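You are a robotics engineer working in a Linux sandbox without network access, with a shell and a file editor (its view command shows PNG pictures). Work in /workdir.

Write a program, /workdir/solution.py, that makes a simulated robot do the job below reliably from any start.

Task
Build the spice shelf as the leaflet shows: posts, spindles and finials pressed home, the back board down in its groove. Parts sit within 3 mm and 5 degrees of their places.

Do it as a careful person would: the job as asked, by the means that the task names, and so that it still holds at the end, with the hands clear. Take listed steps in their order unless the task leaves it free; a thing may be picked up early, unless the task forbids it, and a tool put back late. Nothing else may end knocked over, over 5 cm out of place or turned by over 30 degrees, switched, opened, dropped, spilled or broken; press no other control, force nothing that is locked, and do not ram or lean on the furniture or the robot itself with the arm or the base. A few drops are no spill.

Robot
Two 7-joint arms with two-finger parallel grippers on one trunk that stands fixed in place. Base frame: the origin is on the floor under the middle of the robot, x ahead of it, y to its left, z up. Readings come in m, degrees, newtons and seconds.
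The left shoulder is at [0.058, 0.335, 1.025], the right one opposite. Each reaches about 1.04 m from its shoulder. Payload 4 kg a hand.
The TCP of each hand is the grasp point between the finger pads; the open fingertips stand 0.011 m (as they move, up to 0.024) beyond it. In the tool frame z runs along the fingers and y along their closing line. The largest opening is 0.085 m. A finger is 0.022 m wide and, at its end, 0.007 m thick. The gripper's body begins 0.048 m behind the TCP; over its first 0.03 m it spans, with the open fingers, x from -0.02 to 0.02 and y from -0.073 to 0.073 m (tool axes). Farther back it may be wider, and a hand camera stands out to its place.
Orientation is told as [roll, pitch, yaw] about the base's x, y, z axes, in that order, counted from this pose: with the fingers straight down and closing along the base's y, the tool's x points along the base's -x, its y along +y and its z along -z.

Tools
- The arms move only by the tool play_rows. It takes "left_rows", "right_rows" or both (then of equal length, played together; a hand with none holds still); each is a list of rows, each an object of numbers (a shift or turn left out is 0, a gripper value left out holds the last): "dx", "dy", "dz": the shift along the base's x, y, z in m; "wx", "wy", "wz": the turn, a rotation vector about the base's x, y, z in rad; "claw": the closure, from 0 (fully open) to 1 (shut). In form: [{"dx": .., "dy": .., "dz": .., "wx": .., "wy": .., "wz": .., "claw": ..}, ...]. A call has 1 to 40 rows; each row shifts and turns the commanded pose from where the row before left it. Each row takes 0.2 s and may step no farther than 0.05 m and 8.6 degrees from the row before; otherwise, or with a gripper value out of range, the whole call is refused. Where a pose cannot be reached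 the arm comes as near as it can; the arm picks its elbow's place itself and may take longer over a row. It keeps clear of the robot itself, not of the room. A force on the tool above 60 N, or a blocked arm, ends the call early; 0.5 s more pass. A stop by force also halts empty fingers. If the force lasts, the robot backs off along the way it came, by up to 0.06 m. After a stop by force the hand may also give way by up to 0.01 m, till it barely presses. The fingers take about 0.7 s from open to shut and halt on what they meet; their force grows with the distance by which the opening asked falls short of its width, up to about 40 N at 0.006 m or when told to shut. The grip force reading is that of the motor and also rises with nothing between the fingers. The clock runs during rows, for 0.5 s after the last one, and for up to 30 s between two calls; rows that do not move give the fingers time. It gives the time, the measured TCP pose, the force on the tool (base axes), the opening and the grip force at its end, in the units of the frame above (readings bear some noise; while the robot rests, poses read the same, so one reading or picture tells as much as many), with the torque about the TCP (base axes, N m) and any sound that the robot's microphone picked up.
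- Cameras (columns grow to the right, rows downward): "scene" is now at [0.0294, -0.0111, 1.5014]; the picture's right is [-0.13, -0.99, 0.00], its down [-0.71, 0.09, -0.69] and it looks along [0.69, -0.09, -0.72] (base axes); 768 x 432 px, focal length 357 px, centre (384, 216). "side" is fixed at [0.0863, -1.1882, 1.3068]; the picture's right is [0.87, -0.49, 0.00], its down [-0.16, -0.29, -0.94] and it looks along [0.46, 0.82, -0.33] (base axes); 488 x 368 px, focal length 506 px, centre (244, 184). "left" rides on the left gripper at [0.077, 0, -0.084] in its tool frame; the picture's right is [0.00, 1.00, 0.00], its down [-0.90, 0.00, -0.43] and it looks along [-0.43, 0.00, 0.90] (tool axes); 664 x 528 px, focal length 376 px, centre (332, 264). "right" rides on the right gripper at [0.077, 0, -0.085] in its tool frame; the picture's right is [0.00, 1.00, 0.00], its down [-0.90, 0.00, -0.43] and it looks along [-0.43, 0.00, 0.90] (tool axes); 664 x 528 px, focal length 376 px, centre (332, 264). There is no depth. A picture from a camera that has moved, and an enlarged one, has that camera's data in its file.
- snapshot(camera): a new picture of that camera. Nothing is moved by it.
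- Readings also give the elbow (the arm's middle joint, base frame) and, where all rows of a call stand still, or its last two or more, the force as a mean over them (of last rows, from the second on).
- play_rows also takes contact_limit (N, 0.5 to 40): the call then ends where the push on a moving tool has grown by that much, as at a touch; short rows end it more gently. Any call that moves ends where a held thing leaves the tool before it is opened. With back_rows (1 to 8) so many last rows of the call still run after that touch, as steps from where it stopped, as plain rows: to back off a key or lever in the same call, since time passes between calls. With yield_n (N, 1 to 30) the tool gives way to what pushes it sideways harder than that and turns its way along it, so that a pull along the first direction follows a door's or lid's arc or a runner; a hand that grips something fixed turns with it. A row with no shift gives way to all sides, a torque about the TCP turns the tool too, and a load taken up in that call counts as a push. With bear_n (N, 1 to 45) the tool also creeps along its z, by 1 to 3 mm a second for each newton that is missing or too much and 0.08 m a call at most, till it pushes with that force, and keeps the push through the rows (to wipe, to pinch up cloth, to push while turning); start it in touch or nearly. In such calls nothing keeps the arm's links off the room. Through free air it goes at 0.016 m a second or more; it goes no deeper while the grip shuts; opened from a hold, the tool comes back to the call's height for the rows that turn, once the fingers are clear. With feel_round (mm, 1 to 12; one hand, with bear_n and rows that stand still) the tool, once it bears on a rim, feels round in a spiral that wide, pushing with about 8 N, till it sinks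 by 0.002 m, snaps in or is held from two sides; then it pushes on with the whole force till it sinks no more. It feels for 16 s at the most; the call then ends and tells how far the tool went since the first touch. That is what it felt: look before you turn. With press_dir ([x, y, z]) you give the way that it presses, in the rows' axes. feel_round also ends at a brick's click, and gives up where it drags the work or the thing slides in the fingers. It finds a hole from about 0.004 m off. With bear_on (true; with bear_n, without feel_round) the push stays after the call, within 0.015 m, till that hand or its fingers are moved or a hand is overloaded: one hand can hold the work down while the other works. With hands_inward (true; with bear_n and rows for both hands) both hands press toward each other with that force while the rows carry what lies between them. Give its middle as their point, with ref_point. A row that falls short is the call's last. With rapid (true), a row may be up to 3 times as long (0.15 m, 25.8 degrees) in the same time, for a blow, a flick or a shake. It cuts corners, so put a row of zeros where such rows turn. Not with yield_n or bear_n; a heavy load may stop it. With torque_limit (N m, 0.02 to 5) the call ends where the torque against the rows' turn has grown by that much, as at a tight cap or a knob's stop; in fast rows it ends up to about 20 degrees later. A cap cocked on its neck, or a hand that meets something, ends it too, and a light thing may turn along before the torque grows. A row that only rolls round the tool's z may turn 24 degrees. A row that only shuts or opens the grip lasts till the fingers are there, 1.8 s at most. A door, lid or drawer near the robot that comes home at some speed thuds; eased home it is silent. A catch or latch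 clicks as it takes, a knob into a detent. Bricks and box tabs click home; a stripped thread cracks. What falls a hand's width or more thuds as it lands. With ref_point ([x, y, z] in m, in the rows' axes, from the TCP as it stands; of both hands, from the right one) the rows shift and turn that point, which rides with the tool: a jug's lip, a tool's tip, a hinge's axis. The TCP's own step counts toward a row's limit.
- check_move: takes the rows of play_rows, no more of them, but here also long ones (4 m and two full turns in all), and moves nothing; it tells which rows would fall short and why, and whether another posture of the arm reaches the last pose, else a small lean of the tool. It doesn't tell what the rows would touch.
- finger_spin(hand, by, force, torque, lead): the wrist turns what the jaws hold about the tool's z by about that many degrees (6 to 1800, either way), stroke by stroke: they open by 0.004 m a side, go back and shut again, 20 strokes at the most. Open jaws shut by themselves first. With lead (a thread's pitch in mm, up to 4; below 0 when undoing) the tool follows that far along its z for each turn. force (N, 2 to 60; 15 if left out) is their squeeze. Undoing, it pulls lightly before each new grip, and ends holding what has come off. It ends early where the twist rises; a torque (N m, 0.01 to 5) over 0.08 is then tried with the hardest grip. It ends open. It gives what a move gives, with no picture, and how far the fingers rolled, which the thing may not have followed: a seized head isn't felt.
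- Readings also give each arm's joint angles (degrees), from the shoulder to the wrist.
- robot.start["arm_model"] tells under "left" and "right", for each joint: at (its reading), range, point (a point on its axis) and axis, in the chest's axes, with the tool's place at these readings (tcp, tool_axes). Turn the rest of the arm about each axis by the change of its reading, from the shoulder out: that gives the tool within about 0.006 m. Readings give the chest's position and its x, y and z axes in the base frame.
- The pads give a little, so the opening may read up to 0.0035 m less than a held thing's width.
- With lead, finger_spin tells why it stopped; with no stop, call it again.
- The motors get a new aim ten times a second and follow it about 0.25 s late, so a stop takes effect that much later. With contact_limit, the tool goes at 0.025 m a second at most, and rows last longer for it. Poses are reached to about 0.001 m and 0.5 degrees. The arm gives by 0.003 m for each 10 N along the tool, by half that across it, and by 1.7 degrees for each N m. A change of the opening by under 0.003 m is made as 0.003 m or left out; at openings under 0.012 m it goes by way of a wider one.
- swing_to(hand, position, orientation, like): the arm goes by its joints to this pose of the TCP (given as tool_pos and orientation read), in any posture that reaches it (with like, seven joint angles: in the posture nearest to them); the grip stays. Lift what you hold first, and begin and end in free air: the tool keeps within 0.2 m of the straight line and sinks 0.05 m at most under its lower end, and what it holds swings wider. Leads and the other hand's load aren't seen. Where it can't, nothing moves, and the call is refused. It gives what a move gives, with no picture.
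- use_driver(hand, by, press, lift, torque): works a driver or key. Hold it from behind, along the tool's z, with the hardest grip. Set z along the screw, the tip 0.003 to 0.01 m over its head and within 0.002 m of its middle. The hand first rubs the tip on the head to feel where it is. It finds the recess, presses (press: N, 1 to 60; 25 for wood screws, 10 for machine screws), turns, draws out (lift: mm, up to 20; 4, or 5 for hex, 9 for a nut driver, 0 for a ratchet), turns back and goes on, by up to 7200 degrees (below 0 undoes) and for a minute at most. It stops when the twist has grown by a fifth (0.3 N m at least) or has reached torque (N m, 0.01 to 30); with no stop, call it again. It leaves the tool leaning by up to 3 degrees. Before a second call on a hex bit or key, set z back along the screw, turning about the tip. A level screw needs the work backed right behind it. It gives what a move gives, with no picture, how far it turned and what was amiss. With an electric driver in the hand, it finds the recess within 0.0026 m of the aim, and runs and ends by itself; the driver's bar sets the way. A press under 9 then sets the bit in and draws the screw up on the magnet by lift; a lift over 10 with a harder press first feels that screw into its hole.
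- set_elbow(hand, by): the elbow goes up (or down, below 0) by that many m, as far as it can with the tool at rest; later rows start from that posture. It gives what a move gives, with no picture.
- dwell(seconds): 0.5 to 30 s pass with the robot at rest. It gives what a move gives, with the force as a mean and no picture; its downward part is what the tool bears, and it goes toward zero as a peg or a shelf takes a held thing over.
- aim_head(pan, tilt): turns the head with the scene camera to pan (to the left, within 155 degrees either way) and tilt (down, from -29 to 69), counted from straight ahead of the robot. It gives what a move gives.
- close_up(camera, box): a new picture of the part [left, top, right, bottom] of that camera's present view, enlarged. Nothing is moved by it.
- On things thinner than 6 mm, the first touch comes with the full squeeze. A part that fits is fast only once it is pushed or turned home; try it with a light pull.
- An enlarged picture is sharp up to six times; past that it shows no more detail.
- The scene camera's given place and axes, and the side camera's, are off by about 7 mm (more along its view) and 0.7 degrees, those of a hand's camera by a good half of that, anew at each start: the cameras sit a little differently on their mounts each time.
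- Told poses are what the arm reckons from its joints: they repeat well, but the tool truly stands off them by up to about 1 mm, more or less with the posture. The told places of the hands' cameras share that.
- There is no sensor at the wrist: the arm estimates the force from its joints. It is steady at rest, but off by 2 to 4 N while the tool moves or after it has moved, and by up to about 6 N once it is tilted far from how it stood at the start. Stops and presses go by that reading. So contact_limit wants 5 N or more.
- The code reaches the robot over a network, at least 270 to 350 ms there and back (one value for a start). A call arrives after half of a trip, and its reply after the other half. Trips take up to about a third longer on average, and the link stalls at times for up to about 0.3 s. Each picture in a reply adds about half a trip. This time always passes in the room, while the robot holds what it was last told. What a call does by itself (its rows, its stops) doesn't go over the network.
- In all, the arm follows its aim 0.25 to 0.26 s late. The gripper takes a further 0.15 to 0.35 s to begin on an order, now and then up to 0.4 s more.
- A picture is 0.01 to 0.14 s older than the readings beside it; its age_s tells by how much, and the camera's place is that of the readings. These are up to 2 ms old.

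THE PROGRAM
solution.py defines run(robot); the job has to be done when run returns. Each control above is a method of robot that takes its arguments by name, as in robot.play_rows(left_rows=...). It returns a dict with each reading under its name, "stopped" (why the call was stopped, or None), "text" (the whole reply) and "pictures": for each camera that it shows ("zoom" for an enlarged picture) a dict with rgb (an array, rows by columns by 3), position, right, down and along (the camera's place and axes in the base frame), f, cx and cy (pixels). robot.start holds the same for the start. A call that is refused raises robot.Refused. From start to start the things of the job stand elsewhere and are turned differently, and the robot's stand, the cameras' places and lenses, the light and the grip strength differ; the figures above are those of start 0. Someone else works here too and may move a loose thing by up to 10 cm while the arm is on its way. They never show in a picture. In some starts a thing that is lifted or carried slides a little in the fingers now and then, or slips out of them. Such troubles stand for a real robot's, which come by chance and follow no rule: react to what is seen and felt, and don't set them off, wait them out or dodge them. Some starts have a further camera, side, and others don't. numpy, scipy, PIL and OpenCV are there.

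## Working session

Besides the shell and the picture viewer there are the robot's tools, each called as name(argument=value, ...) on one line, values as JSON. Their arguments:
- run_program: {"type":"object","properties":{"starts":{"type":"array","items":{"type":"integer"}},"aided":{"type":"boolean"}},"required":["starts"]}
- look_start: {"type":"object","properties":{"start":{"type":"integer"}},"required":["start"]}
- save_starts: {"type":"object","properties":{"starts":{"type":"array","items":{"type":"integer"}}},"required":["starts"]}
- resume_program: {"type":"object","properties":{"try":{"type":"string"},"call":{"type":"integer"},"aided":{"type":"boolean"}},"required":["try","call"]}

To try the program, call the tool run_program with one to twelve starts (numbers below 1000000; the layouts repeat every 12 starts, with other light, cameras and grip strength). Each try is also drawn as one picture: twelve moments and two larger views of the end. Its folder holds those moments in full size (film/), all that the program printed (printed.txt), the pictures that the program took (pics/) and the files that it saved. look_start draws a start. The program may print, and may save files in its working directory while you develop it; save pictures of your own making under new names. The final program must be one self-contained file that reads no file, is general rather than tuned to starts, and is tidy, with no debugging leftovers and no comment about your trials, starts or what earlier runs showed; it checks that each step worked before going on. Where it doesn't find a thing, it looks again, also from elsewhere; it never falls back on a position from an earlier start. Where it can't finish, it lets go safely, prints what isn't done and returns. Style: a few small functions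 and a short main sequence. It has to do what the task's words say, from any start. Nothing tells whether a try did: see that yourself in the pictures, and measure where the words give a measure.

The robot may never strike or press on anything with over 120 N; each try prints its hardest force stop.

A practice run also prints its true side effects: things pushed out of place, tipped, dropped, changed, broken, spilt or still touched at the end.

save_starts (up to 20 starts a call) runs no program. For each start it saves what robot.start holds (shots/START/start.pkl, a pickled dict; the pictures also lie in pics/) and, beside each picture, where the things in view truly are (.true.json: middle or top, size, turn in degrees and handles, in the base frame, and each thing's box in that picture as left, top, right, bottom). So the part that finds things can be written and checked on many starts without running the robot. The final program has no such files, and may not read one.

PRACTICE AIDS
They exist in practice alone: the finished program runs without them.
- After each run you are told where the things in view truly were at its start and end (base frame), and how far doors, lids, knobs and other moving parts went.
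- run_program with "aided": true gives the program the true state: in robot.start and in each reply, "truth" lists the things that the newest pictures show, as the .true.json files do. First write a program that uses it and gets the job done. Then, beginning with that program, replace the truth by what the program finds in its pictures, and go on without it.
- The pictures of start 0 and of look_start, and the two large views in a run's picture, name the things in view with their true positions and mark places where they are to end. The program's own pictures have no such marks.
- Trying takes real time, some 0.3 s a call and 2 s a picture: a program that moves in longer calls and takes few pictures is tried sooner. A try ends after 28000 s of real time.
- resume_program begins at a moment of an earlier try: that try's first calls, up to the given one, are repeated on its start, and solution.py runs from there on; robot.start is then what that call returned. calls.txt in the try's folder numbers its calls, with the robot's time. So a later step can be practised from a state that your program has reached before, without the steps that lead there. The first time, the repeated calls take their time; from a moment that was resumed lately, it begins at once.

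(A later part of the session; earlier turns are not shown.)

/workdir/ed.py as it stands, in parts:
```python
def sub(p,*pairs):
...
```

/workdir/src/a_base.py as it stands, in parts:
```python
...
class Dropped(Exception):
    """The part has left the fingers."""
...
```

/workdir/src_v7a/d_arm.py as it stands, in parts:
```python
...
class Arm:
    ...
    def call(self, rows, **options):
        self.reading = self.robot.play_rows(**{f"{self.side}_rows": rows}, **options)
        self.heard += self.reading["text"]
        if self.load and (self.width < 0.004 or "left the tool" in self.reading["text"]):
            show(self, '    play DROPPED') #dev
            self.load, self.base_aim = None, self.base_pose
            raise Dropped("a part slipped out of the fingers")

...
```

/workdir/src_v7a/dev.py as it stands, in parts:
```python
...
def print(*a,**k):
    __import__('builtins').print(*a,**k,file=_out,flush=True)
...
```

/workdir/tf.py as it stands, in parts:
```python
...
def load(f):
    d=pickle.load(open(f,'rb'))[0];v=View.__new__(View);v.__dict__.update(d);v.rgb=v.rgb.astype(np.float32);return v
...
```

run_program(starts=[744,745,746,747,748,749,753,754], aided=true)

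```text
start 744: the program ran to its end; ended at 496 s after 195 calls; force stops 0; side effects: none; picture: runs/029_start744/film.png
truly, at the start (base frame, m): gallery rail middle [0.605, -0.13, 0.77], turned -90.0 degrees; arched back board middle [0.825, -0.13, 0.796], turned -90.0 degrees; turned spindle middle [0.675, 0.24, 0.786], turned -90.0 degrees; turned spindle middle [0.675, 0.194, 0.786], turned -90.0 degrees; turned spindle middle [0.675, 0.148, 0.786], turned -90.0 degrees; turned spindle middle [0.675, 0.102, 0.786], turned -90.0 degrees; turned spindle middle [0.75, 0.217, 0.786], turned -90.0 degrees; turned spindle middle [0.75, 0.171, 0.786], turned -90.0 degrees; turned spindle middle [0.75, 0.125, 0.786], turned -90.0 degrees; corner post middle [0.77, -0.358, 0.762], turned 177.0 degrees; brass finial middle [0.685, -0.37, 0.763], turned -143.0 degrees; corner post middle [0.825, -0.482, 0.762], turned -111.0 degrees; brass finial middle [0.511, -0.237, 0.75], turned 35.0 degrees; oak shelf board middle [0.715, -0.13, 0.761], turned -90.0 degrees; shelf kit board middle [0.715, -0.13, 0.756], turned -90.0 degrees
truly, at the end (base frame, m): gallery rail middle [0.605, -0.13, 0.77], turned -90.0 degrees; arched back board middle [0.825, -0.13, 0.796], turned -90.0 degrees; turned spindle middle [0.675, 0.24, 0.786], turned -90.0 degrees; turned spindle middle [0.675, 0.194, 0.786], turned -90.0 degrees; turned spindle middle [0.675, 0.148, 0.786], turned -90.0 degrees; turned spindle middle [0.675, 0.102, 0.786], turned -90.0 degrees; turned spindle middle [0.75, 0.217, 0.786], turned -90.0 degrees; turned spindle middle [0.75, 0.171, 0.786], turned -90.0 degrees; turned spindle middle [0.75, 0.125, 0.786], turned -90.0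 degrees; corner post middle [0.677, 0.032, 0.799], turned -94.0 degrees; brass finial middle [0.685, -0.37, 0.763], turned -143.0 degrees; corner post middle [0.677, -0.292, 0.799], turned -15.0 degrees; brass finial middle [0.511, -0.237, 0.75], turned 35.0 degrees
truly, parts that move: laser bracket slides from 0 (shut) to 160 (open) mm: -0 at the start, -0 to -0 on the way, -0 at the end; laser pole crank turns from 0 (shut) to 2880 (open) degrees: -0 at the start, -0 to -0 on the way, -0 at the end

start 745: the program ran to its end; ended at 600 s after 213 calls; force stops 0; side effects: none; picture: runs/029_start745/film.png
truly, at the start (base frame, m): gallery rail middle [0.605, -0.03, 0.77], turned -90.0 degrees; arched back board middle [0.825, -0.03, 0.796], turned -90.0 degrees; turned spindle middle [0.675, 0.34, 0.786], turned -90.0 degrees; turned spindle middle [0.675, 0.294, 0.786], turned -90.0 degrees; turned spindle middle [0.675, 0.248, 0.786], turned -90.0 degrees; turned spindle middle [0.675, 0.202, 0.786], turned -90.0 degrees; turned spindle middle [0.75, 0.317, 0.786], turned -90.0 degrees; turned spindle middle [0.75, 0.271, 0.786], turned -90.0 degrees; turned spindle middle [0.75, 0.225, 0.786], turned -90.0 degrees; corner post middle [0.788, -0.261, 0.762], turned -67.0 degrees; brass finial middle [0.58, -0.295, 0.763], turned -64.0 degrees; corner post middle [0.831, -0.405, 0.762], turned 158.0 degrees; brass finial middle [0.73, -0.253, 0.763], turned 152.0 degrees; lettered mug middle [0.44, 0.995, 0.978], turned -38.0 degrees; water bottle middle [0.581, 1.014, 1.046], turned 20.0 degrees; water bottle cap middle [0.581, 1.014, 1.168], turned 20.0 degrees
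truly, at the end (base frame, m): gallery rail middle [0.605, -0.03, 0.77], turned -90.0 degrees; arched back board middle [0.825, -0.03, 0.796], turned -90.0 degrees; turned spindle middle [0.675, 0.34, 0.786], turned -90.0 degrees; turned spindle middle [0.675, 0.294, 0.786], turned -90.0 degrees; turned spindle middle [0.675, 0.248, 0.786], turned -90.0 degrees; turned spindle middle [0.675, 0.202, 0.786], turned -90.0 degrees; turned spindle middle [0.75, 0.317, 0.786], turned -90.0 degrees; turned spindle middle [0.75, 0.271, 0.786], turned -90.0 degrees; turned spindle middle [0.75, 0.225, 0.786], turned -90.0 degrees; corner post middle [0.678, -0.192, 0.799], turned -125.0 degrees; brass finial middle [0.58, -0.295, 0.763], turned -64.0 degrees; corner post middle [0.677, 0.132, 0.799], turned 176.0 degrees; brass finial middle [0.73, -0.253, 0.763], turned 152.0 degrees; lettered mug middle [0.44, 0.995, 0.978], turned -38.0 degrees
truly, parts that move: laser bracket slides from 0 (shut) to 160 (open) mm: -0 at the start, -0 to -0 on the way, -0 at the end; laser pole crank turns from 0 (shut) to 2880 (open) degrees: -0 at the start, -0 to -0 on the way, -0 at the end

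start 746: the program ran to its end; ended at 396 s after 143 calls; force stops 0; side effects: none; picture: runs/029_start746/film.png
truly, at the start (base frame, m): gallery rail middle [0.605, -0.03, 0.77], turned -90.0 degrees; arched back board middle [0.825, -0.03, 0.796], turned -90.0 degrees; turned spindle middle [0.675, 0.34, 0.786], turned -90.0 degrees; turned spindle middle [0.675, 0.294, 0.786], turned -90.0 degrees; turned spindle middle [0.675, 0.248, 0.786], turned -90.0 degrees; turned spindle middle [0.675, 0.202, 0.786], turned -90.0 degrees; turned spindle middle [0.75, 0.317, 0.786], turned -90.0 degrees; turned spindle middle [0.75, 0.271, 0.786], turned -90.0 degrees; turned spindle middle [0.75, 0.225, 0.786], turned -90.0 degrees; corner post middle [0.737, -0.248, 0.762], turned 45.0 degrees; brass finial middle [0.517, -0.315, 0.75], turned -88.0 degrees; corner post middle [0.773, -0.434, 0.762], turned 141.0 degrees; brass finial middle [0.613, -0.292, 0.763], turned -148.0 degrees; lettered mug middle [0.44, 0.995, 0.978], turned -38.0 degrees; oak shelf board middle [0.715, -0.03, 0.761], turned -90.0 degrees; shelf kit board middle [0.715, -0.03, 0.756], turned -90.0 degrees
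truly, at the end (base frame, m): gallery rail middle [0.605, -0.03, 0.77], turned -90.0 degrees; arched back board middle [0.825, -0.03, 0.796], turned -90.0 degrees; turned spindle middle [0.675, 0.34, 0.786], turned -90.0 degrees; turned spindle middle [0.675, 0.294, 0.786], turned -90.0 degrees; turned spindle middle [0.675, 0.248, 0.786], turned -90.0 degrees; turned spindle middle [0.675, 0.202, 0.786], turned -90.0 degrees; turned spindle middle [0.75, 0.317, 0.786], turned -90.0 degrees; turned spindle middle [0.75, 0.271, 0.786], turned -90.0 degrees; turned spindle middle [0.75, 0.225, 0.786], turned -90.0 degrees; corner post middle [0.677, -0.192, 0.799], turned 175.0 degrees; brass finial middle [0.517, -0.315, 0.75], turned -88.0 degrees; corner post middle [0.677, 0.132, 0.799], turned -133.0 degrees; brass finial middle [0.613, -0.292, 0.763], turned -148.0 degrees; lettered mug middle [0.44, 0.995, 0.978], turned -38.0 degrees
truly, parts that move: laser bracket slides from 0 (shut) to 160 (open) mm: -0 at the start, -0 to -0 on the way, -0 at the end; laser pole crank turns from 0 (shut) to 2880 (open) degrees: -0 at the start, -0 to -0 on the way, -0 at the end

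start 747: the program ran to its end; ended at 560 s after 195 calls; force stops 0; side effects: none; picture: runs/029_start747/film.png
truly, at the start (base frame, m): gallery rail middle [0.605, -0.03, 0.77], turned -90.0 degrees; arched back board middle [0.825, -0.03, 0.796], turned -90.0 degrees; turned spindle middle [0.675, 0.34, 0.786], turned -90.0 degrees; turned spindle middle [0.675, 0.294, 0.786], turned -90.0 degrees; turned spindle middle [0.675, 0.248, 0.786], turned -90.0 degrees; turned spindle middle [0.675, 0.202, 0.786], turned -90.0 degrees; turned spindle middle [0.75, 0.317, 0.786], turned -90.0 degrees; turned spindle middle [0.75, 0.271, 0.786], turned -90.0 degrees; turned spindle middle [0.75, 0.225, 0.786], turned -90.0 degrees; corner post middle [0.773, -0.259, 0.762], turned 31.0 degrees; brass finial middle [0.592, -0.266, 0.763], turned -162.0 degrees; corner post middle [0.788, -0.389, 0.762], turned 91.0 degrees; brass finial middle [0.703, -0.298, 0.763], turned 18.0 degrees; oak shelf board middle [0.715, -0.03, 0.761], turned -90.0 degrees; shelf kit board middle [0.715, -0.03, 0.756], turned -90.0 degrees
truly, at the end (base frame, m): gallery rail middle [0.605, -0.03, 0.77], turned -90.0 degrees; arched back board middle [0.825, -0.03, 0.796], turned -90.0 degrees; turned spindle middle [0.675, 0.34, 0.786], turned -90.0 degrees; turned spindle middle [0.675, 0.294, 0.786], turned -90.0 degrees; turned spindle middle [0.675, 0.248, 0.786], turned -90.0 degrees; turned spindle middle [0.675, 0.202, 0.786], turned -90.0 degrees; turned spindle middle [0.75, 0.317, 0.786], turned -90.0 degrees; turned spindle middle [0.75, 0.271, 0.786], turned -90.0 degrees; turned spindle middle [0.75, 0.225, 0.786], turned -90.0 degrees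; corner post middle [0.678, -0.192, 0.799], turned -35.0 degrees; brass finial middle [0.592, -0.266, 0.763], turned -162.0 degrees; corner post middle [0.677, 0.132, 0.799], turned -124.0 degrees; brass finial middle [0.703, -0.298, 0.763], turned 18.0 degrees; lettered mug middle [0.44, 0.995, 0.978], turned -38.0 degrees
truly, parts that move: laser bracket slides from 0 (shut) to 160 (open) mm: -0 at the start, -0 to -0 on the way, -0 at the end; laser pole crank turns from 0 (shut) to 2880 (open) degrees: -0 at the start, -0 to -0 on the way, -0 at the end

start 748: the program ran to its end; ended at 613 s after 224 calls; force stops 0; side effects: none; picture: runs/029_start748/film.png
truly, at the start (base frame, m): gallery rail middle [0.605, -0.03, 0.77], turned -90.0 degrees; arched back board middle [0.825, -0.03, 0.796], turned -90.0 degrees; turned spindle middle [0.675, 0.34, 0.786], turned -90.0 degrees; turned spindle middle [0.675, 0.294, 0.786], turned -90.0 degrees; turned spindle middle [0.675, 0.248, 0.786], turned -90.0 degrees; turned spindle middle [0.675, 0.202, 0.786], turned -90.0 degrees; turned spindle middle [0.75, 0.317, 0.786], turned -90.0 degrees; turned spindle middle [0.75, 0.271, 0.786], turned -90.0 degrees; turned spindle middle [0.75, 0.225, 0.786], turned -90.0 degrees; corner post middle [0.842, -0.239, 0.762], turned 142.0 degrees; brass finial middle [0.514, -0.22, 0.75], turned 90.0 degrees; corner post middle [0.785, -0.429, 0.762], turned 4.0 degrees; brass finial middle [0.646, -0.257, 0.763], turned 108.0 degrees; oak shelf board middle [0.715, -0.03, 0.761], turned -90.0 degrees; shelf kit board middle [0.715, -0.03, 0.756], turned -90.0 degrees
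truly, at the end (base frame, m): gallery rail middle [0.605, -0.03, 0.77], turned -90.0 degrees; arched back board middle [0.825, -0.03, 0.796], turned -90.0 degrees; turned spindle middle [0.675, 0.34, 0.786], turned -90.0 degrees; turned spindle middle [0.675, 0.294, 0.786], turned -90.0 degrees; turned spindle middle [0.675, 0.248, 0.786], turned -90.0 degrees; turned spindle middle [0.675, 0.202, 0.786], turned -90.0 degrees; turned spindle middle [0.75, 0.317, 0.786], turned -90.0 degrees; turned spindle middle [0.75, 0.271, 0.786], turned -90.0 degrees; turned spindle middle [0.75, 0.225, 0.786], turned -90.0 degrees; corner post middle [0.677, 0.133, 0.799], turned -137.0 degrees; brass finial middle [0.514, -0.22, 0.75], turned 90.0 degrees; corner post middle [0.677, -0.191, 0.799], turned 119.0 degrees; brass finial middle [0.646, -0.257, 0.763], turned 108.0 degrees
truly, parts that move: laser bracket slides from 0 (shut) to 160 (open) mm: -0 at the start, -0 to -0 on the way, -0 at the end; laser pole crank turns from 0 (shut) to 2880 (open) degrees: -0 at the start, -0 to -0 on the way, -0 at the end

start 749: the program ran to its end; ended at 211 s after 81 calls; force stops 0; side effects: none; picture: runs/029_start749/film.png
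truly, at the start (base frame, m): gallery rail middle [0.52, 0.406, 0.77], turned -45.0 degrees; arched back board middle [0.675, 0.562, 0.796], turned -45.0 degrees; turned spindle middle [0.308, 0.718, 0.786], turned -45.0 degrees; turned spindle middle [0.34, 0.685, 0.786], turned -45.0 degrees; turned spindle middle [0.373, 0.653, 0.786], turned -45.0 degrees; turned spindle middle [0.405, 0.62, 0.786], turned -45.0 degrees; turned spindle middle [0.377, 0.754, 0.786], turned -45.0 degrees; turned spindle middle [0.41, 0.722, 0.786], turned -45.0 degrees; turned spindle middle [0.442, 0.689, 0.786], turned -45.0 degrees; corner post middle [0.856, 0.369, 0.762], turned 122.0 degrees; brass finial middle [0.692, 0.235, 0.763], turned 135.0 degrees; corner post middle [0.905, 0.345, 0.762], turned -154.0 degrees; brass finial middle [0.718, 0.315, 0.763], turned 54.0 degrees; oak shelf board middle [0.598, 0.484, 0.761], turned -45.0 degrees; shelf kit board middle [0.598, 0.484, 0.756], turned -45.0 degrees
truly, at the end (base frame, m): gallery rail middle [0.52, 0.406, 0.77], turned -45.0 degrees; arched back board middle [0.675, 0.562, 0.796], turned -45.0 degrees; turned spindle middle [0.308, 0.718, 0.786], turned -45.0 degrees; turned spindle middle [0.34, 0.685, 0.786], turned -45.0 degrees; turned spindle middle [0.373, 0.653, 0.786], turned -45.0 degrees; turned spindle middle [0.405, 0.62, 0.786], turned -45.0 degrees; turned spindle middle [0.377, 0.754, 0.786], turned -45.0 degrees; turned spindle middle [0.41, 0.722, 0.786], turned -45.0 degrees; turned spindle middle [0.442, 0.689, 0.786], turned -45.0 degrees; corner post middle [0.456, 0.572, 0.799], turned 69.0 degrees; brass finial middle [0.692, 0.235, 0.763], turned 135.0 degrees; corner post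 middle [0.685, 0.343, 0.799], turned -70.0 degrees; brass finial middle [0.718, 0.315, 0.763], turned 54.0 degrees; oak shelf board middle [0.597, 0.485, 0.761], turned -45.0 degrees; shelf kit board middle [0.598, 0.484, 0.756], turned -45.0 degrees
truly, parts that move: laser bracket slides from 0 (shut) to 160 (open) mm: -0 at the start, -0 to -0 on the way, -0 at the end

start 753: the program ran to its end; ended at 411 s after 149 calls; force stops 0; side effects: none; picture: runs/029_start753/film.png
truly, at the start (base frame, m): gallery rail middle [0.605, -0.03, 0.77], turned -90.0 degrees; arched back board middle [0.825, -0.03, 0.796], turned -90.0 degrees; turned spindle middle [0.675, 0.34, 0.786], turned -90.0 degrees; turned spindle middle [0.675, 0.294, 0.786], turned -90.0 degrees; turned spindle middle [0.675, 0.248, 0.786], turned -90.0 degrees; turned spindle middle [0.675, 0.202, 0.786], turned -90.0 degrees; turned spindle middle [0.75, 0.317, 0.786], turned -90.0 degrees; turned spindle middle [0.75, 0.271, 0.786], turned -90.0 degrees; turned spindle middle [0.75, 0.225, 0.786], turned -90.0 degrees; corner post middle [0.815, -0.225, 0.762], turned 169.0 degrees; brass finial middle [0.521, -0.019, 0.75], turned -111.0 degrees; corner post middle [0.782, -0.35, 0.762], turned -146.0 degrees; brass finial middle [0.67, -0.36, 0.763], turned -90.0 degrees; oak shelf board middle [0.715, -0.03, 0.761], turned -90.0 degrees; shelf kit board middle [0.715, -0.03, 0.756], turned -90.0 degrees
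truly, at the end (base frame, m): gallery rail middle [0.605, -0.03, 0.77], turned -90.0 degrees; arched back board middle [0.825, -0.03, 0.796], turned -90.0 degrees; turned spindle middle [0.675, 0.34, 0.786], turned -90.0 degrees; turned spindle middle [0.675, 0.294, 0.786], turned -90.0 degrees; turned spindle middle [0.675, 0.248, 0.786], turned -90.0 degrees; turned spindle middle [0.675, 0.202, 0.786], turned -90.0 degrees; turned spindle middle [0.75, 0.317, 0.786], turned -90.0 degrees; turned spindle middle [0.75, 0.271, 0.786], turned -90.0 degrees; turned spindle middle [0.75, 0.225, 0.786], turned -90.0 degrees; corner post middle [0.677, -0.192, 0.799], turned -128.0 degrees; brass finial middle [0.521, -0.019, 0.75], turned -111.0 degrees; corner post middle [0.678, 0.132, 0.799], turned -167.0 degrees; brass finial middle [0.67, -0.36, 0.763], turned -90.0 degrees; lettered mug middle [0.44, 0.995, 0.978], turned -38.0 degrees
truly, parts that move: laser bracket slides from 0 (shut) to 160 (open) mm: -0 at the start, -0 to -0 on the way, -0 at the end; laser pole crank turns from 0 (shut) to 2880 (open) degrees: -0 at the start, -0 to -0 on the way, -0 at the end

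start 754: the program ran to its end; ended at 469 s after 147 calls; force stops 0; side effects: none; picture: runs/029_start754/film.png
truly, at the start (base frame, m): gallery rail middle [0.605, -0.03, 0.77], turned -90.0 degrees; arched back board middle [0.825, -0.03, 0.796], turned -90.0 degrees; turned spindle middle [0.675, 0.34, 0.786], turned -90.0 degrees; turned spindle middle [0.675, 0.294, 0.786], turned -90.0 degrees; turned spindle middle [0.675, 0.248, 0.786], turned -90.0 degrees; turned spindle middle [0.675, 0.202, 0.786], turned -90.0 degrees; turned spindle middle [0.75, 0.317, 0.786], turned -90.0 degrees; turned spindle middle [0.75, 0.271, 0.786], turned -90.0 degrees; turned spindle middle [0.75, 0.225, 0.786], turned -90.0 degrees; corner post middle [0.739, -0.259, 0.762], turned 30.0 degrees; brass finial middle [0.576, -0.281, 0.763], turned 103.0 degrees; corner post middle [0.814, -0.345, 0.762], turned 154.0 degrees; brass finial middle [0.633, -0.299, 0.763], turned -27.0 degrees; oak shelf board middle [0.715, -0.03, 0.761], turned -90.0 degrees; shelf kit board middle [0.715, -0.03, 0.756], turned -90.0 degrees
truly, at the end (base frame, m): gallery rail middle [0.605, -0.03, 0.77], turned -90.0 degrees; arched back board middle [0.825, -0.03, 0.796], turned -90.0 degrees; turned spindle middle [0.675, 0.34, 0.786], turned -90.0 degrees; turned spindle middle [0.675, 0.294, 0.786], turned -90.0 degrees; turned spindle middle [0.675, 0.248, 0.786], turned -90.0 degrees; turned spindle middle [0.675, 0.202, 0.786], turned -90.0 degrees; turned spindle middle [0.75, 0.317, 0.786], turned -90.0 degrees; turned spindle middle [0.75, 0.271, 0.786], turned -90.0 degrees; turned spindle middle [0.75, 0.225, 0.786], turned -90.0 degrees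; corner post middle [0.678, 0.132, 0.799], turned 108.0 degrees; brass finial middle [0.576, -0.281, 0.763], turned 103.0 degrees; corner post middle [1.087, -0.387, 0.75], turned 3.0 degrees; brass finial middle [0.633, -0.299, 0.763], turned -27.0 degrees; lettered mug middle [0.44, 0.995, 0.978], turned -38.0 degrees
truly, parts that move: laser bracket slides from 0 (shut) to 160 (open) mm: -0 at the start, -0 to -0 on the way, -0 at the end; laser pole crank turns from 0 (shut) to 2880 (open) degrees: -0 at the start, -0 to -0 on the way, -0 at the end
```

```bash
cd /workdir; for d in runs/029_*; do echo "== $d"; sed -n '/ENDED/,$p' $d/log.txt | grep -E '^PLAN|ENDED|RESULT|stroke|SEEN|DROPPED|took|LEAF' | sed 's/  */ /g' | cut -c1-110 | uniq; done
```

```text
== runs/029_start744
ENDED [([56.0, -227.0, -8.0], 90), ([352.0, -292.0, -21.0], 90)]
 LEAFLET [193.8 40. -30. ] -0.118
PLAN post right direct w20 cost 5.0 part [ 58. -231. -8.] [-0.74 0.67 0. ] 
 took 18.7 [28.3 -0. 58.3]
RESULT in
 LEAFLET [193.2 40.4 -30. ] -0.121
PLAN post right DRAG w0 cost 5.1 part [ 351. -290. -20.] [ 0.03 -1. 0. ] 
PLAN post right DRAG w0 cost 5.1 part [ 351. -289. -20.] [ 0.03 -1. 0. ] 
 stroke [-6. -0.2 0. ] [ 0.6 -0.3 3.8]
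 LEAFLET [192.1 39.5 -30. ] -0.117
PLAN post right DRAG w0 cost 2.6 part [ 346. -289. -20.] [ 0.03 -1. 0. ] 
 stroke [-14. -0.4 0. ] [ 0.6 -0.7 3.5]
 LEAFLET [193.1 40.2 -30. ] -0.121
PLAN post right DRAG w0 cost -0.7 part [ 335. -290. -20.] [ 0.03 -1. 0. ] 
PLAN post right DRAG w0 cost -0.7 part [ 336. -290. -20.] [ 0.03 -1. 0. ] 
 stroke [-24. -0.6 0. ] [ 0.5 -0.4 3.7]
 LEAFLET [192.1 39.5 -30. ] -0.118
PLAN post right relay w76 cost 9.8 part [ 320. -290. -20.] [ 0.03 -1. 0. ] 
 took 76.0 [ -4.7 -38. 8.2]
PLAN post right direct w20 cost 3.2 part [ -90. -220. -8.] [-0.03 -1. 0. ] 
 took 18.7 [-29. -0. 37.5]
RESULT in
ENDED [([-39.0, 162.0, 29.0], 0), ([-38.0, -162.0, 29.0], 0)]
== runs/029_start745
ENDED [([348.0, -266.0, -21.0], 90), ([104.0, -378.0, -8.0], 90)]
 SEEN 17 post None [ 116. -375. -8.] err [10. 2. -1.] 0
 SEEN 18 post None [ 116. -375. -8.] err [10. 1. -1.] 0
 SEEN 19 post None [ 116. -375. -8.] err [10. 1. -1.] 0
 LEAFLET [188.7 58.6 -30. ] 0.068
 SEEN 21 post None [ 116. -375. -8.] err [10. 1. -1.] 0
PLAN post right direct w20 cost 6.6 part [ 117. -380. -8.] [-0.11 0.99 0. ] 
 LEAFLET [187.8 57.3 -30. ] 0.066
PLAN post right direct w20 cost 6.2 part [ 106. -381. -8.] [-0.11 0.99 0. ] 
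 took 18.8 [-27.6 0. 40.3]
RESULT in
 LEAFLET [188.8 58.8 -30. ] 0.068
 SEEN 33 post None [ 350. -265. -20.] err [-2. -3. 0.] 0
PLAN post right DRAG w0 cost 0.5 part [ 350. -260. -20.] [-0.13 -0.99 0. ] 
 SEEN 34 post False [ 350. -265. -20.] err [-2. -3. 0.] 0
PLAN post right DRAG w0 cost 0.5 part [ 352. -258. -20.] [-0.12 -0.99 0. ] 
 stroke [-23.8 3.1 0. ] [-1.5 -0.3 3.7]
 LEAFLET [188.6 59. -30. ] 0.068
PLAN post right DRAG w0 cost 0.2 part [ 349. -255. -20.] [-0.12 -0.99 0. ] 
PLAN post right DRAG w0 cost 0.2 part [ 349. -256. -20.] [-0.12 -0.99 0. ] 
 stroke [-23.8 2.9 0. ] [ 0.6 -1. 3.5]
 LEAFLET [189.1 58.5 -30. ] 0.066
PLAN post right DRAG w0 cost -2.6 part [ 338. -251. -20.] [-0.12 -0.99 0. ] 
PLAN post right DRAG w0 cost -2.6 part [ 338. -252. -20.] [-0.12 -0.99 0. ] 
 stroke [-39.7 4.9 0. ] [1.6 1.7 6.2]
 LEAFLET [188.8 58.9 -30. ] 0.068
PLAN post right relay w76 cost 10.2 part [ 331. -254. -20.] [-0.14 -0.99 0. ] 
 took 76.0 [ -5. -38. 8.2]
PLAN post right direct w20 cost 3.2 part [ -80. -220. -8.] [ 0.15 -0.99 0. ] 
 took 18.8 [-29.7 -0. 37.9]
RESULT in
ENDED [([-38.0, -162.0, 29.0], 0), ([-39.0, 162.0, 29.0], 0)]
== runs/029_start746
ENDED [([162.0, -365.0, -20.0], 90), ([60.0, -393.0, -8.0], 90)]
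 LEAFLET [183.1 -87. -30. ] -0.015
 SEEN 16 post None [ 58. -404. -8.] err [ -2. -10. -0.] 0
PLAN post right direct w20 cost 4.1 part [ 63. -405. -8.] [-0.98 0.18 0. ] 
 LEAFLET [182.2 -87.4 -30. ] -0.016
PLAN post right direct w20 cost 4.1 part [ 65. -395. -8.] [-0.98 0.18 0. ] 
 took 19.6 [20.1 -0. 48.9]
RESULT in
 LEAFLET [180.9 -87. -30. ] -0.016
PLAN post right DRAG w0 cost 5.6 part [ 160. -360. -20.] [ 0.26 -0.97 0. ] 
 stroke [11.6 3.1 0. ] [1.1 0.6 5.1]
 LEAFLET [181. -87.1 -30. ] -0.016
PLAN post right relay w76 cost 9.5 part [ 166. -359. -20.] [ 0.25 -0.97 0. ] 
 took 76.0 [ -7.5 -38. 9.5]
PLAN post right direct w20 cost 3.2 part [ -80. -360. -8.] [-0.1 -1. 0. ] 
 took 18.9 [-29.8 -0. 38.2]
RESULT in
ENDED [([-38.0, -161.0, 29.0], 0), ([-39.0, 163.0, 29.0], 0)]
== runs/029_start747
ENDED [([344.0, -334.0, -20.0], 90), ([75.0, -360.0, -8.0], 90)]
 LEAFLET [180. 8.1 -30. ] -0.049
PLAN post right relay w20 cost 6.7 part [ 69. -362. -8.] [0.78 0.62 0. ] 
 took 18.9 [-44.5 0. 10.9]
 LEAFLET [178.4 7.5 -30. ] -0.046
PLAN post right direct w20 cost 3.1 part [ -80. -300. -8.] [-0.01 1. 0. ] 
 took 18.9 [-29.8 0. 38.6]
PLAN post left direct w0 cost 0.6 part [-38. 162. 24.] [0. 0. 1.] 
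RESULT in
 LEAFLET [178.7 7.8 -30. ] -0.049
PLAN post right DRAG w0 cost -0.3 part [ 345. -329. -20.] [-0.15 -0.99 0. ] 
PLAN post right DRAG w0 cost -0.3 part [ 346. -329. -20.] [-0.16 -0.99 0. ] 
 stroke [-23.7 3.7 0. ] [ 0.7 -0. 2.6]
 LEAFLET [178.9 7.5 -30. ] -0.047
PLAN post right relay w76 cost 9.9 part [ 329. -326. -20.] [-0.16 -0.99 0. ] 
 took 75.9 [ -5.3 -38. 8. ]
PLAN post right direct w20 cost 3.2 part [ -80. -300. -8.] [ 0.01 -1. 0. ] 
 took 18.9 [-29.6 -0. 37.4]
RESULT in
ENDED [([-37.0, -162.0, 29.0], 0), ([-39.0, 162.0, 29.0], 0)]
== runs/029_start748
ENDED [([118.0, -202.0, -8.0], 90), ([352.0, -336.0, -20.0], 90)]
 SEEN 17 post None [ 127. -209. -8.] err [ 9. -7. 0.] 0
 SEEN 18 post None [ 127. -209. -8.] err [ 9. -7. 0.] 0
 SEEN 19 post None [ 127. -209. -8.] err [ 9. -8. 0.] 0
 LEAFLET [200.5 1.2 -30. ] -0.001
 SEEN 21 post None [ 127. -209. -8.] err [ 9. -8. 0.] 0
PLAN post right direct w20 cost 4.1 part [ 131. -206. -8.] [-0.67 -0.74 0. ] 
 LEAFLET [199.2 0.6 -30. ] 0.001
PLAN post right direct w20 cost 4.1 part [ 122. -198. -8.] [-0.68 -0.74 0. ] 
 took 19.6 [21.2 0. 48. ]
RESULT in
 LEAFLET [199.9 1.1 -30. ] 0.003
PLAN post right DRAG w0 cost 4.8 part [ 354. -341. -20.] [-0.02 1. 0. ] 
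PLAN post right DRAG w0 cost 4.8 part [ 354. -340. -20.] [-0.02 1. 0. ] 
 stroke [-6. -0.1 0. ] [0.3 0.4 3.7]
 LEAFLET [199.5 0.8 -30. ] 0.004
PLAN post right DRAG w0 cost 2.5 part [ 350. -342. -20.] [-0.02 1. 0. ] 
PLAN post right DRAG w0 cost 2.5 part [ 349. -342. -20.] [-0.02 1. 0. ] 
 stroke [-14. -0.3 0. ] [0.5 0.5 3.2]
 LEAFLET [199.5 0.8 -30. ] 0.004
PLAN post right relay w76 cost 10.1 part [ 325. -342. -20.] [-0.02 1. 0. ] 
 took 76.0 [-5. 38. 8.6]
PLAN post right direct w20 cost 3.2 part [ -80. -300. -8.] [-0.01 1. 0. ] 
 SEEN 51 post False [ -80. -295. -8.] err [19. 0. 0.] 0
 SEEN 52 post False [ -80. -295. -8.] err [19. 1. 0.] 0
PLAN post right direct w20 cost 3.1 part [ -99. -301. -8.] [0. 1. 0.] 
 took 19.2 [-29.4 0. 38.3]
RESULT in
ENDED [([-39.0, 162.0, 29.0], 0), ([-39.0, -162.0, 29.0], 0)]
== runs/029_start749
ENDED [([101.0, -264.0, -8.0], 90), ([119.0, -316.0, -8.0], 90)]
PLAN post left relay w76 cost 9.6 part [ 96. -267. -8.] [0.92 0.38 0. ] 
 took 76.0 [-7.6 38. 10.5]
PLAN post left direct w20 cost 3.0 part [-100. -300. -8.] [0.44 0.9 0. ] 
PLAN post left direct w20 cost 3.0 part [ -91. -305. -8.] [0.44 0.9 0. ] 
 took 19.2 [20.3 -0. 48.9]
RESULT in
PLAN post left direct w20 cost 3.3 part [ 124. -318. -8.] [-0.96 0.29 0. ] 
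 took 18.9 [20.1 -0. 48.8]
RESULT in
ENDED [([-38.0, 162.0, 29.0], 0), ([-38.0, -162.0, 29.0], 0)]
== runs/029_start753
ENDED [([202.0, -343.0, -19.0], 90), ([69.0, -320.0, -7.0], 90)]
 LEAFLET [184.2 50.5 -30. ] 0.09
PLAN post right relay w76 cost 7.6 part [ 66. -315. -8.] [ 0.08 -1. 0. ] 
 took 76.0 [ -5.1 -38. 8.6]
 LEAFLET [182.7 50.2 -30. ] 0.09
PLAN post right direct w20 cost 3.2 part [ -80. -220. -8.] [ 0.15 -0.99 0. ] 
 took 19.4 [-29.5 -0. 38. ]
RESULT in
 LEAFLET [184. 52.7 -30. ] 0.089
PLAN post right relay w76 cost 8.3 part [ 202. -349. -20.] [-0.01 1. 0. ] 
 took 76.0 [-5.3 38. 8.4]
PLAN post right direct w20 cost 3.2 part [ -80. -220. -8.] [-0.15 0.99 0. ] 
PLAN post right direct w20 cost 3.2 part [ -66. -218. -8.] [-0.15 0.99 0. ] 
 took 19.1 [-29.6 0. 37.8]
RESULT in
ENDED [([-37.0, -162.0, 30.0], 0), ([-38.0, 162.0, 30.0], 0)]
== runs/029_start754
ENDED [([22.0, -219.0, -8.0], 90), ([370.0, -358.0, -20.0], 90)]
 SEEN 17 post None [ 24. -230. -8.] err [ 1. -10. 1.] 0
 SEEN 18 post None [ 24. -230. -8.] err [ 1. -10. 1.] 0
 SEEN 19 post None [ 24. -230. -8.] err [ 0. -10. 1.] 0
 LEAFLET [176.3 77.5 -30. ] 0.071
 SEEN 21 post None [ 24. -230. -8.] err [ 0. -10. 1.] 0
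PLAN post right relay w20 cost 7.1 part [ 19. -229. -8.] [ 1. -0.04 0. ] 
 LEAFLET [176.2 74.1 -30. ] 0.065
PLAN post right relay w76 cost 7.7 part [ 19. -219. -8.] [ 1. -0.04 0. ] 
 took 76.0 [ 5.2 -38. 8. ]
 LEAFLET [176.2 74.2 -30. ] 0.066
 SEEN 31 post None [ -80. -365. -8.] err [-9. 1. 1.] 0
PLAN post right direct w20 cost 3.1 part [ -80. -360. -8.] [-0.09 -1. 0. ] 
 LEAFLET [175.2 74.9 -30. ] 0.065
PLAN post right direct w20 cost 3.2 part [ -72. -360. -8.] [-0.09 -1. 0. ] 
 took 19.6 [-29. -0. 37.3]
RESULT in
 LEAFLET [178.2 74.9 -30. ] 0.067
 SEEN 43 post None [ 374. -358. -20.] err [-1. -2. 1.] 0
 for hole in POST.sockets: fit_turned(bench,POST,hole);print('RESULT in')
RESULT fail no post can be gripped
ENDED [([-36.0, 161.0, 29.0], 0), ([372.0, -358.0, -20.0], 90)]
```

```bash
cd /workdir; cp -r src src_v7b; timeout 550 python3 tposts.py post | cut -c1-170; grep -h -A1 'INJECT post' runs/021*/log.txt | head -5; cat exp12.py
```

```text
015_start0 inj from 59. -231. -8. | at [-38. 162.  88.] -> [(102, -357, -8), (48, -351, 3), (-68, -142, 30)]
015_start0 inj from 99. -353. -8. | at [  37. -349.   51.] -> [(48, -351, 3), (-68, -142, 30), (74, -638, 4)]
015_start11 inj from 50. -385. -8. | at [ -69. -362.   36.] -> [(80, -192, -9), (-69, -366, -9), (5, -351, -10)]
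015_start11 inj from 82. -186. -8. | at [ -46. -335.   50.] -> [(5, -351, -10), (-82, -367, -9)]
015_start3 inj from 53. -230. -8. | at [ -40. -272.   51.] -> [(-35, -260, -8), (74, -361, -8), (-12, -360, -8)]
015_start3 inj from 70. -362. -8. | at [ -48. -361.   42.] -> [(-35, -260, -8), (-12, -360, -8)]
015_start7 inj from 78. -393. -8. | at [-30. 128.  68.] -> [(94, -242, -7), (-43, 90, 11), (-37, 37, 11)]
016_start123 inj from -91. -300. -8. | at [ -99. -164.   63.] -> [(-93, -179, -7), (75, -360, -7), (-81, -34, -7)]
016_start123 inj from -92. -174. -8. | at [-60.  20.  75.] -> [(-81, -34, -7), (75, -359, -7), (-69, -364, -8)]
016_start123 inj from -70. -370. -8. | at [-52. 151.  64.] -> [(-80, -33, -7), (-85, 170, -7), (-101, 194, -6)]
016_start126 inj from -80. -300. -8. | at [-118.   92.   58.] -> [(-72, 135, 31), (37, -415, -7)]
016_start126 inj from -77. -370. -8. | at [-101.  -91.   70.] -> [(-72, 135, 31), (-102, -113, -7)]
016_start127 inj from 115. -316. -8. | at [ -85. -304.   27.] -> [(-67, -310, -8), (66, -391, -8), (-83, -125, 8)]
016_start127 inj from -62. -310. -8. | at [-62. -89.  68.] -> [(-83, -125, 8), (66, -391, -8), (100, 225, -8)]
016_start127 inj from -78. -126. 1. | at [100. 212.  50.] -> [(100, 225, -8), (66, -391, -8), (-72, 212, -8)]
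016_start127 inj from 99. 220. -8. | at [-38. 162.  68.] -> [(-72, 212, -8), (66, -391, -8), (101, 216, -9)]
016_start127 inj from 100. 210. -8. | at [ 61. 209.  67.] -> [(68, 209, -8), (66, -391, -8), (100, 215, -9)]
016_start131 inj from -60. -372. -8. | at [ -92. -260.   70.] -> [(-93, -265, -8), (-66, -314, -8), (-118, -133, 59)]
016_start131 inj from -94. -270. -8. | at [ -73. -394.   49.] -> [(-66, -314, -8), (-92, -281, -8), (-118, -133, 59)]
016_start131 inj from -66. -320. -8. | at [ -86. -255.   71.] -> [(-92, -281, -8), (-118, -133, 59)]
020_start300 REAL from 94. -354. -8. | at [  76. -354.   41.] -> [(344, -307, -19), (-33, 162, 30)]
020_start305 REAL from -100. -300. -8. | at [-117. -296.   66.] -> [(-102, -301, -8), (-31, -149, 53)]
021_start408 REAL from -90. -340. -8. | at [ -89. -301.   70.] -> [(-76, -317, -8), (-111, -118, 59)]
022_start500 inj from 126. -305. -8. | at [  19. -330.   41.] -> [(47, -322, 4), (81, -336, -8)]
022_start501 inj from 66. -315. -8. | at [ -41. -248.   31.] -> [(-29, -263, -8), (-118, -134, 60)]
022_start509 inj from 96. -266. -8. | at [ -92. -297.   28.] -> [(-79, -293, -7), (120, -312, -7), (-47, 171, 56)]
022_start509 inj from 128. -314. -8. | at [  19. -218.   67.] -> [(22, -216, -7), (5, -145, 11)]
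022_start509 inj from 23. -220. -8. | at [  15. -213.   67.] -> [(23, -212, -8), (5, -145, 11)]
022_start509 inj from 27. -215. -8. | at [ -37. -168.   59.] -> [(5, -145, 11), (-122, -147, 60)]
023_start510 inj from 40. -373. -8. | at [ -65. -364.   26.] -> [(-59, -367, -8), (-122, -146, 61)]
023_start512 inj from 126. -305. -8. | at [ -74. -356.   34.] -> [(-88, -357, -8), (82, -334, -8), (-68, -167, -6)]
023_start512 inj from -88. -363. -8. | at [-104. -146.   71.] -> [(-68, -167, -6), (81, -334, -8), (-85, -265, -8)]
023_start513 inj from 66. -315. -8. | at [  38. -299.   31.] -> [(332, -272, -20)]
027_start730 REAL from 19. -229. -8. | at [ -82. -373.   35.] -> [(-76, -348, -8), (104, -306, -8)]
INJECT post [102. -74.  91.] 12 30
    play r t 87.3 p [  73.4 -110.5  187.3] off [-0.5 -0.6 -0.5] [ 0.1  0.1 -0.1] F [ 1.2  1.3 -2. ] w 40.0 q [-15  51 -46  74  38  28  45]
--
INJECT post [ -55. -316.   72.] 9 13
    play r t 130.9 p [ -53.5 -280.3  160.3] off [-0.2  0.1  0.3] [-0.   0.  -0.1] F [-0.2  2.  -1. ] w 38.8 q [-35  61 -61  60  21  75  78]

_rng=np.random.default_rng(None)
_N=[0];_ON=[True]
_travel=Bench.travel
def _drop(self,arm,poses,k):
    path=[arm.base_aim]+[arm.kit@T for T in poses[:k]][:38]
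    rows=[dict(zip(("dx","dy","dz","wx","wy","wz"),np.r_[b[:3,3]-a[:3,3],rotvec(b[:3,:3]@a[:3,:3].T)].tolist())) for a,b in zip(path,path[1:])]
    rows[max(0,len(rows)-3)]['claw']=float(max(0,1-(arm.width+.02)/OPEN))
    part=arm.load
    arm.reading=arm.robot.play_rows(**{arm.side+'_rows':rows+[{},{}]});arm.base_aim=arm.base_pose
    at=arm.held[:3,3];print('\nINJECT',part.kind.name,mm(at).round(),k,len(poses))
    arm.load=None;arm.rise()
    views=[];others=self.others(part);keep=self.parts;self.parts=others
    def shot(p,d):
        for dd in (d,d+.04):
            if self.look_down(np.array(p,float),dd): views.append(_n[0]);return True
    if part.kind is RAIL:
        for p in [(-.08,0),(-.2,0),(.02,0),(-.12,.12),(-.12,-.12)]: shot(p+(0,),.28)
    elif part.kind is BOARD:
        for p in [(.05,0),(-.08,0),(.03,.14),(.03,-.14)]: shot(p+(0.03,),.3)
    else:
        shot(at*(1,1,0),.3)
        T=[apply(inverse(self.busy.kit),t['centre']) for t in self.busy.truth if part.kind.name in t['name']]
        far=lambda c:min([np.linalg.norm(c-p.middle) for p in others if p.kind is part.kind]+[1])
        if T and far(c:=max(T,key=far))>.015:
            c=c*(1,1,0)+np.r_[_rng.normal(0,.008,2),0];b=self.busy.bearing(c)
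            for o in (0*Z,.09*heading(b+105),.09*heading(b-105)): shot(c+o,.22)
    self.parts=keep
    pickle.dump((part.kind.name,views,[(p.kind.name,p.pose,p.built) for p in others],at),open('v/%03d.data'%_n[0],'wb'))
    print('DATA',part.kind.name,views)
    raise Dropped('practice')
def _travel2(self,arm,target):
    if arm.load and np.linalg.norm((target-arm.pose)[:3,3])>.04:
        poses=way(arm,target,self.others(arm.load));kind=arm.load.kind
        if not isinstance(kind,Turned):
            _drop(self,arm,poses,int(_rng.integers(3,len(poses)+3)))
        elif _N[0]<5 and np.linalg.norm((arm.picked-arm.pose)[:3,3])<.005 and _rng.random()<(.25 if kind is POST else .5):
            _N[0]+=1;_drop(self,arm,poses,int(_rng.integers(4,min(len(poses),18)+2)))
    _travel(self,arm,target)
Bench.travel=_travel2
def run(robot):
    bench=Bench(robot);bench.prepare()
    for name,step,*a in STEPS:
        if name=='the finials': continue
        try: step(bench,*a)
        except (Unfinished,Dropped,robot.Refused,AttributeError) as e:
            print('\nRESULT fail',name,e)
            if bench.busy.load: let_go(bench.busy)
            if a:
                a[0].count-=bench.missing(a[0])
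                bench.parts=[p for p in bench.parts if p.built or p.kind is not a[0] or p.pose[2,2]>.99 or a[0] is POST]
                a[0].count=min(a[0].count,sum(p.kind is a[0] for p in bench.parts))
    bench.use(None)
```

```bash
cd /workdir && python3 - <<'E'
from ed import sub
sub('d_arm.py',
"""            self.load, self.base_aim = None, self.base_pose
            raise Dropped(""",
"""            print(f"The {self.load.kind.name} has slipped out of the fingers.")
            self.load, self.base_aim = None, self.base_pose
            raise Dropped(""")
E
cat strip.py; python3 strip.py && python3 lint.py; ./build.sh; cat ev.sh
```

```text
import glob,re
s=''.join(open(f).read().rstrip('\n')+'\n\n' for f in sorted(glob.glob('/workdir/src/[a-z]_*.py')))
s=''.join(l for l in s.splitlines(True) if not l.rstrip().endswith('#dev'))
s=re.sub(r'\n{2,}(# -{20,})',r'\n\n\n\1',s).rstrip('\n')+'\n'
open('/workdir/solution.py','w').write(s)
unused run
attrs never read []
1682 lines
#!/bin/bash
# eventful lines of the runs of one batch
for d in runs/$1_start${2:-*}; do echo "== ${d##*start}"; ./lg.sh $d | sed 's/holes 0;//g; s/DROP t [^;]*;/DROP;/g; s/array//g' | grep -E 'INJECT|DROP|SURVEY|stroke|SEEN|RAIL|DRAG|RESULT|Stopped|unwind|stopped|reach|False|tamp|pop' | cut -c1-${3:-360}; done
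```

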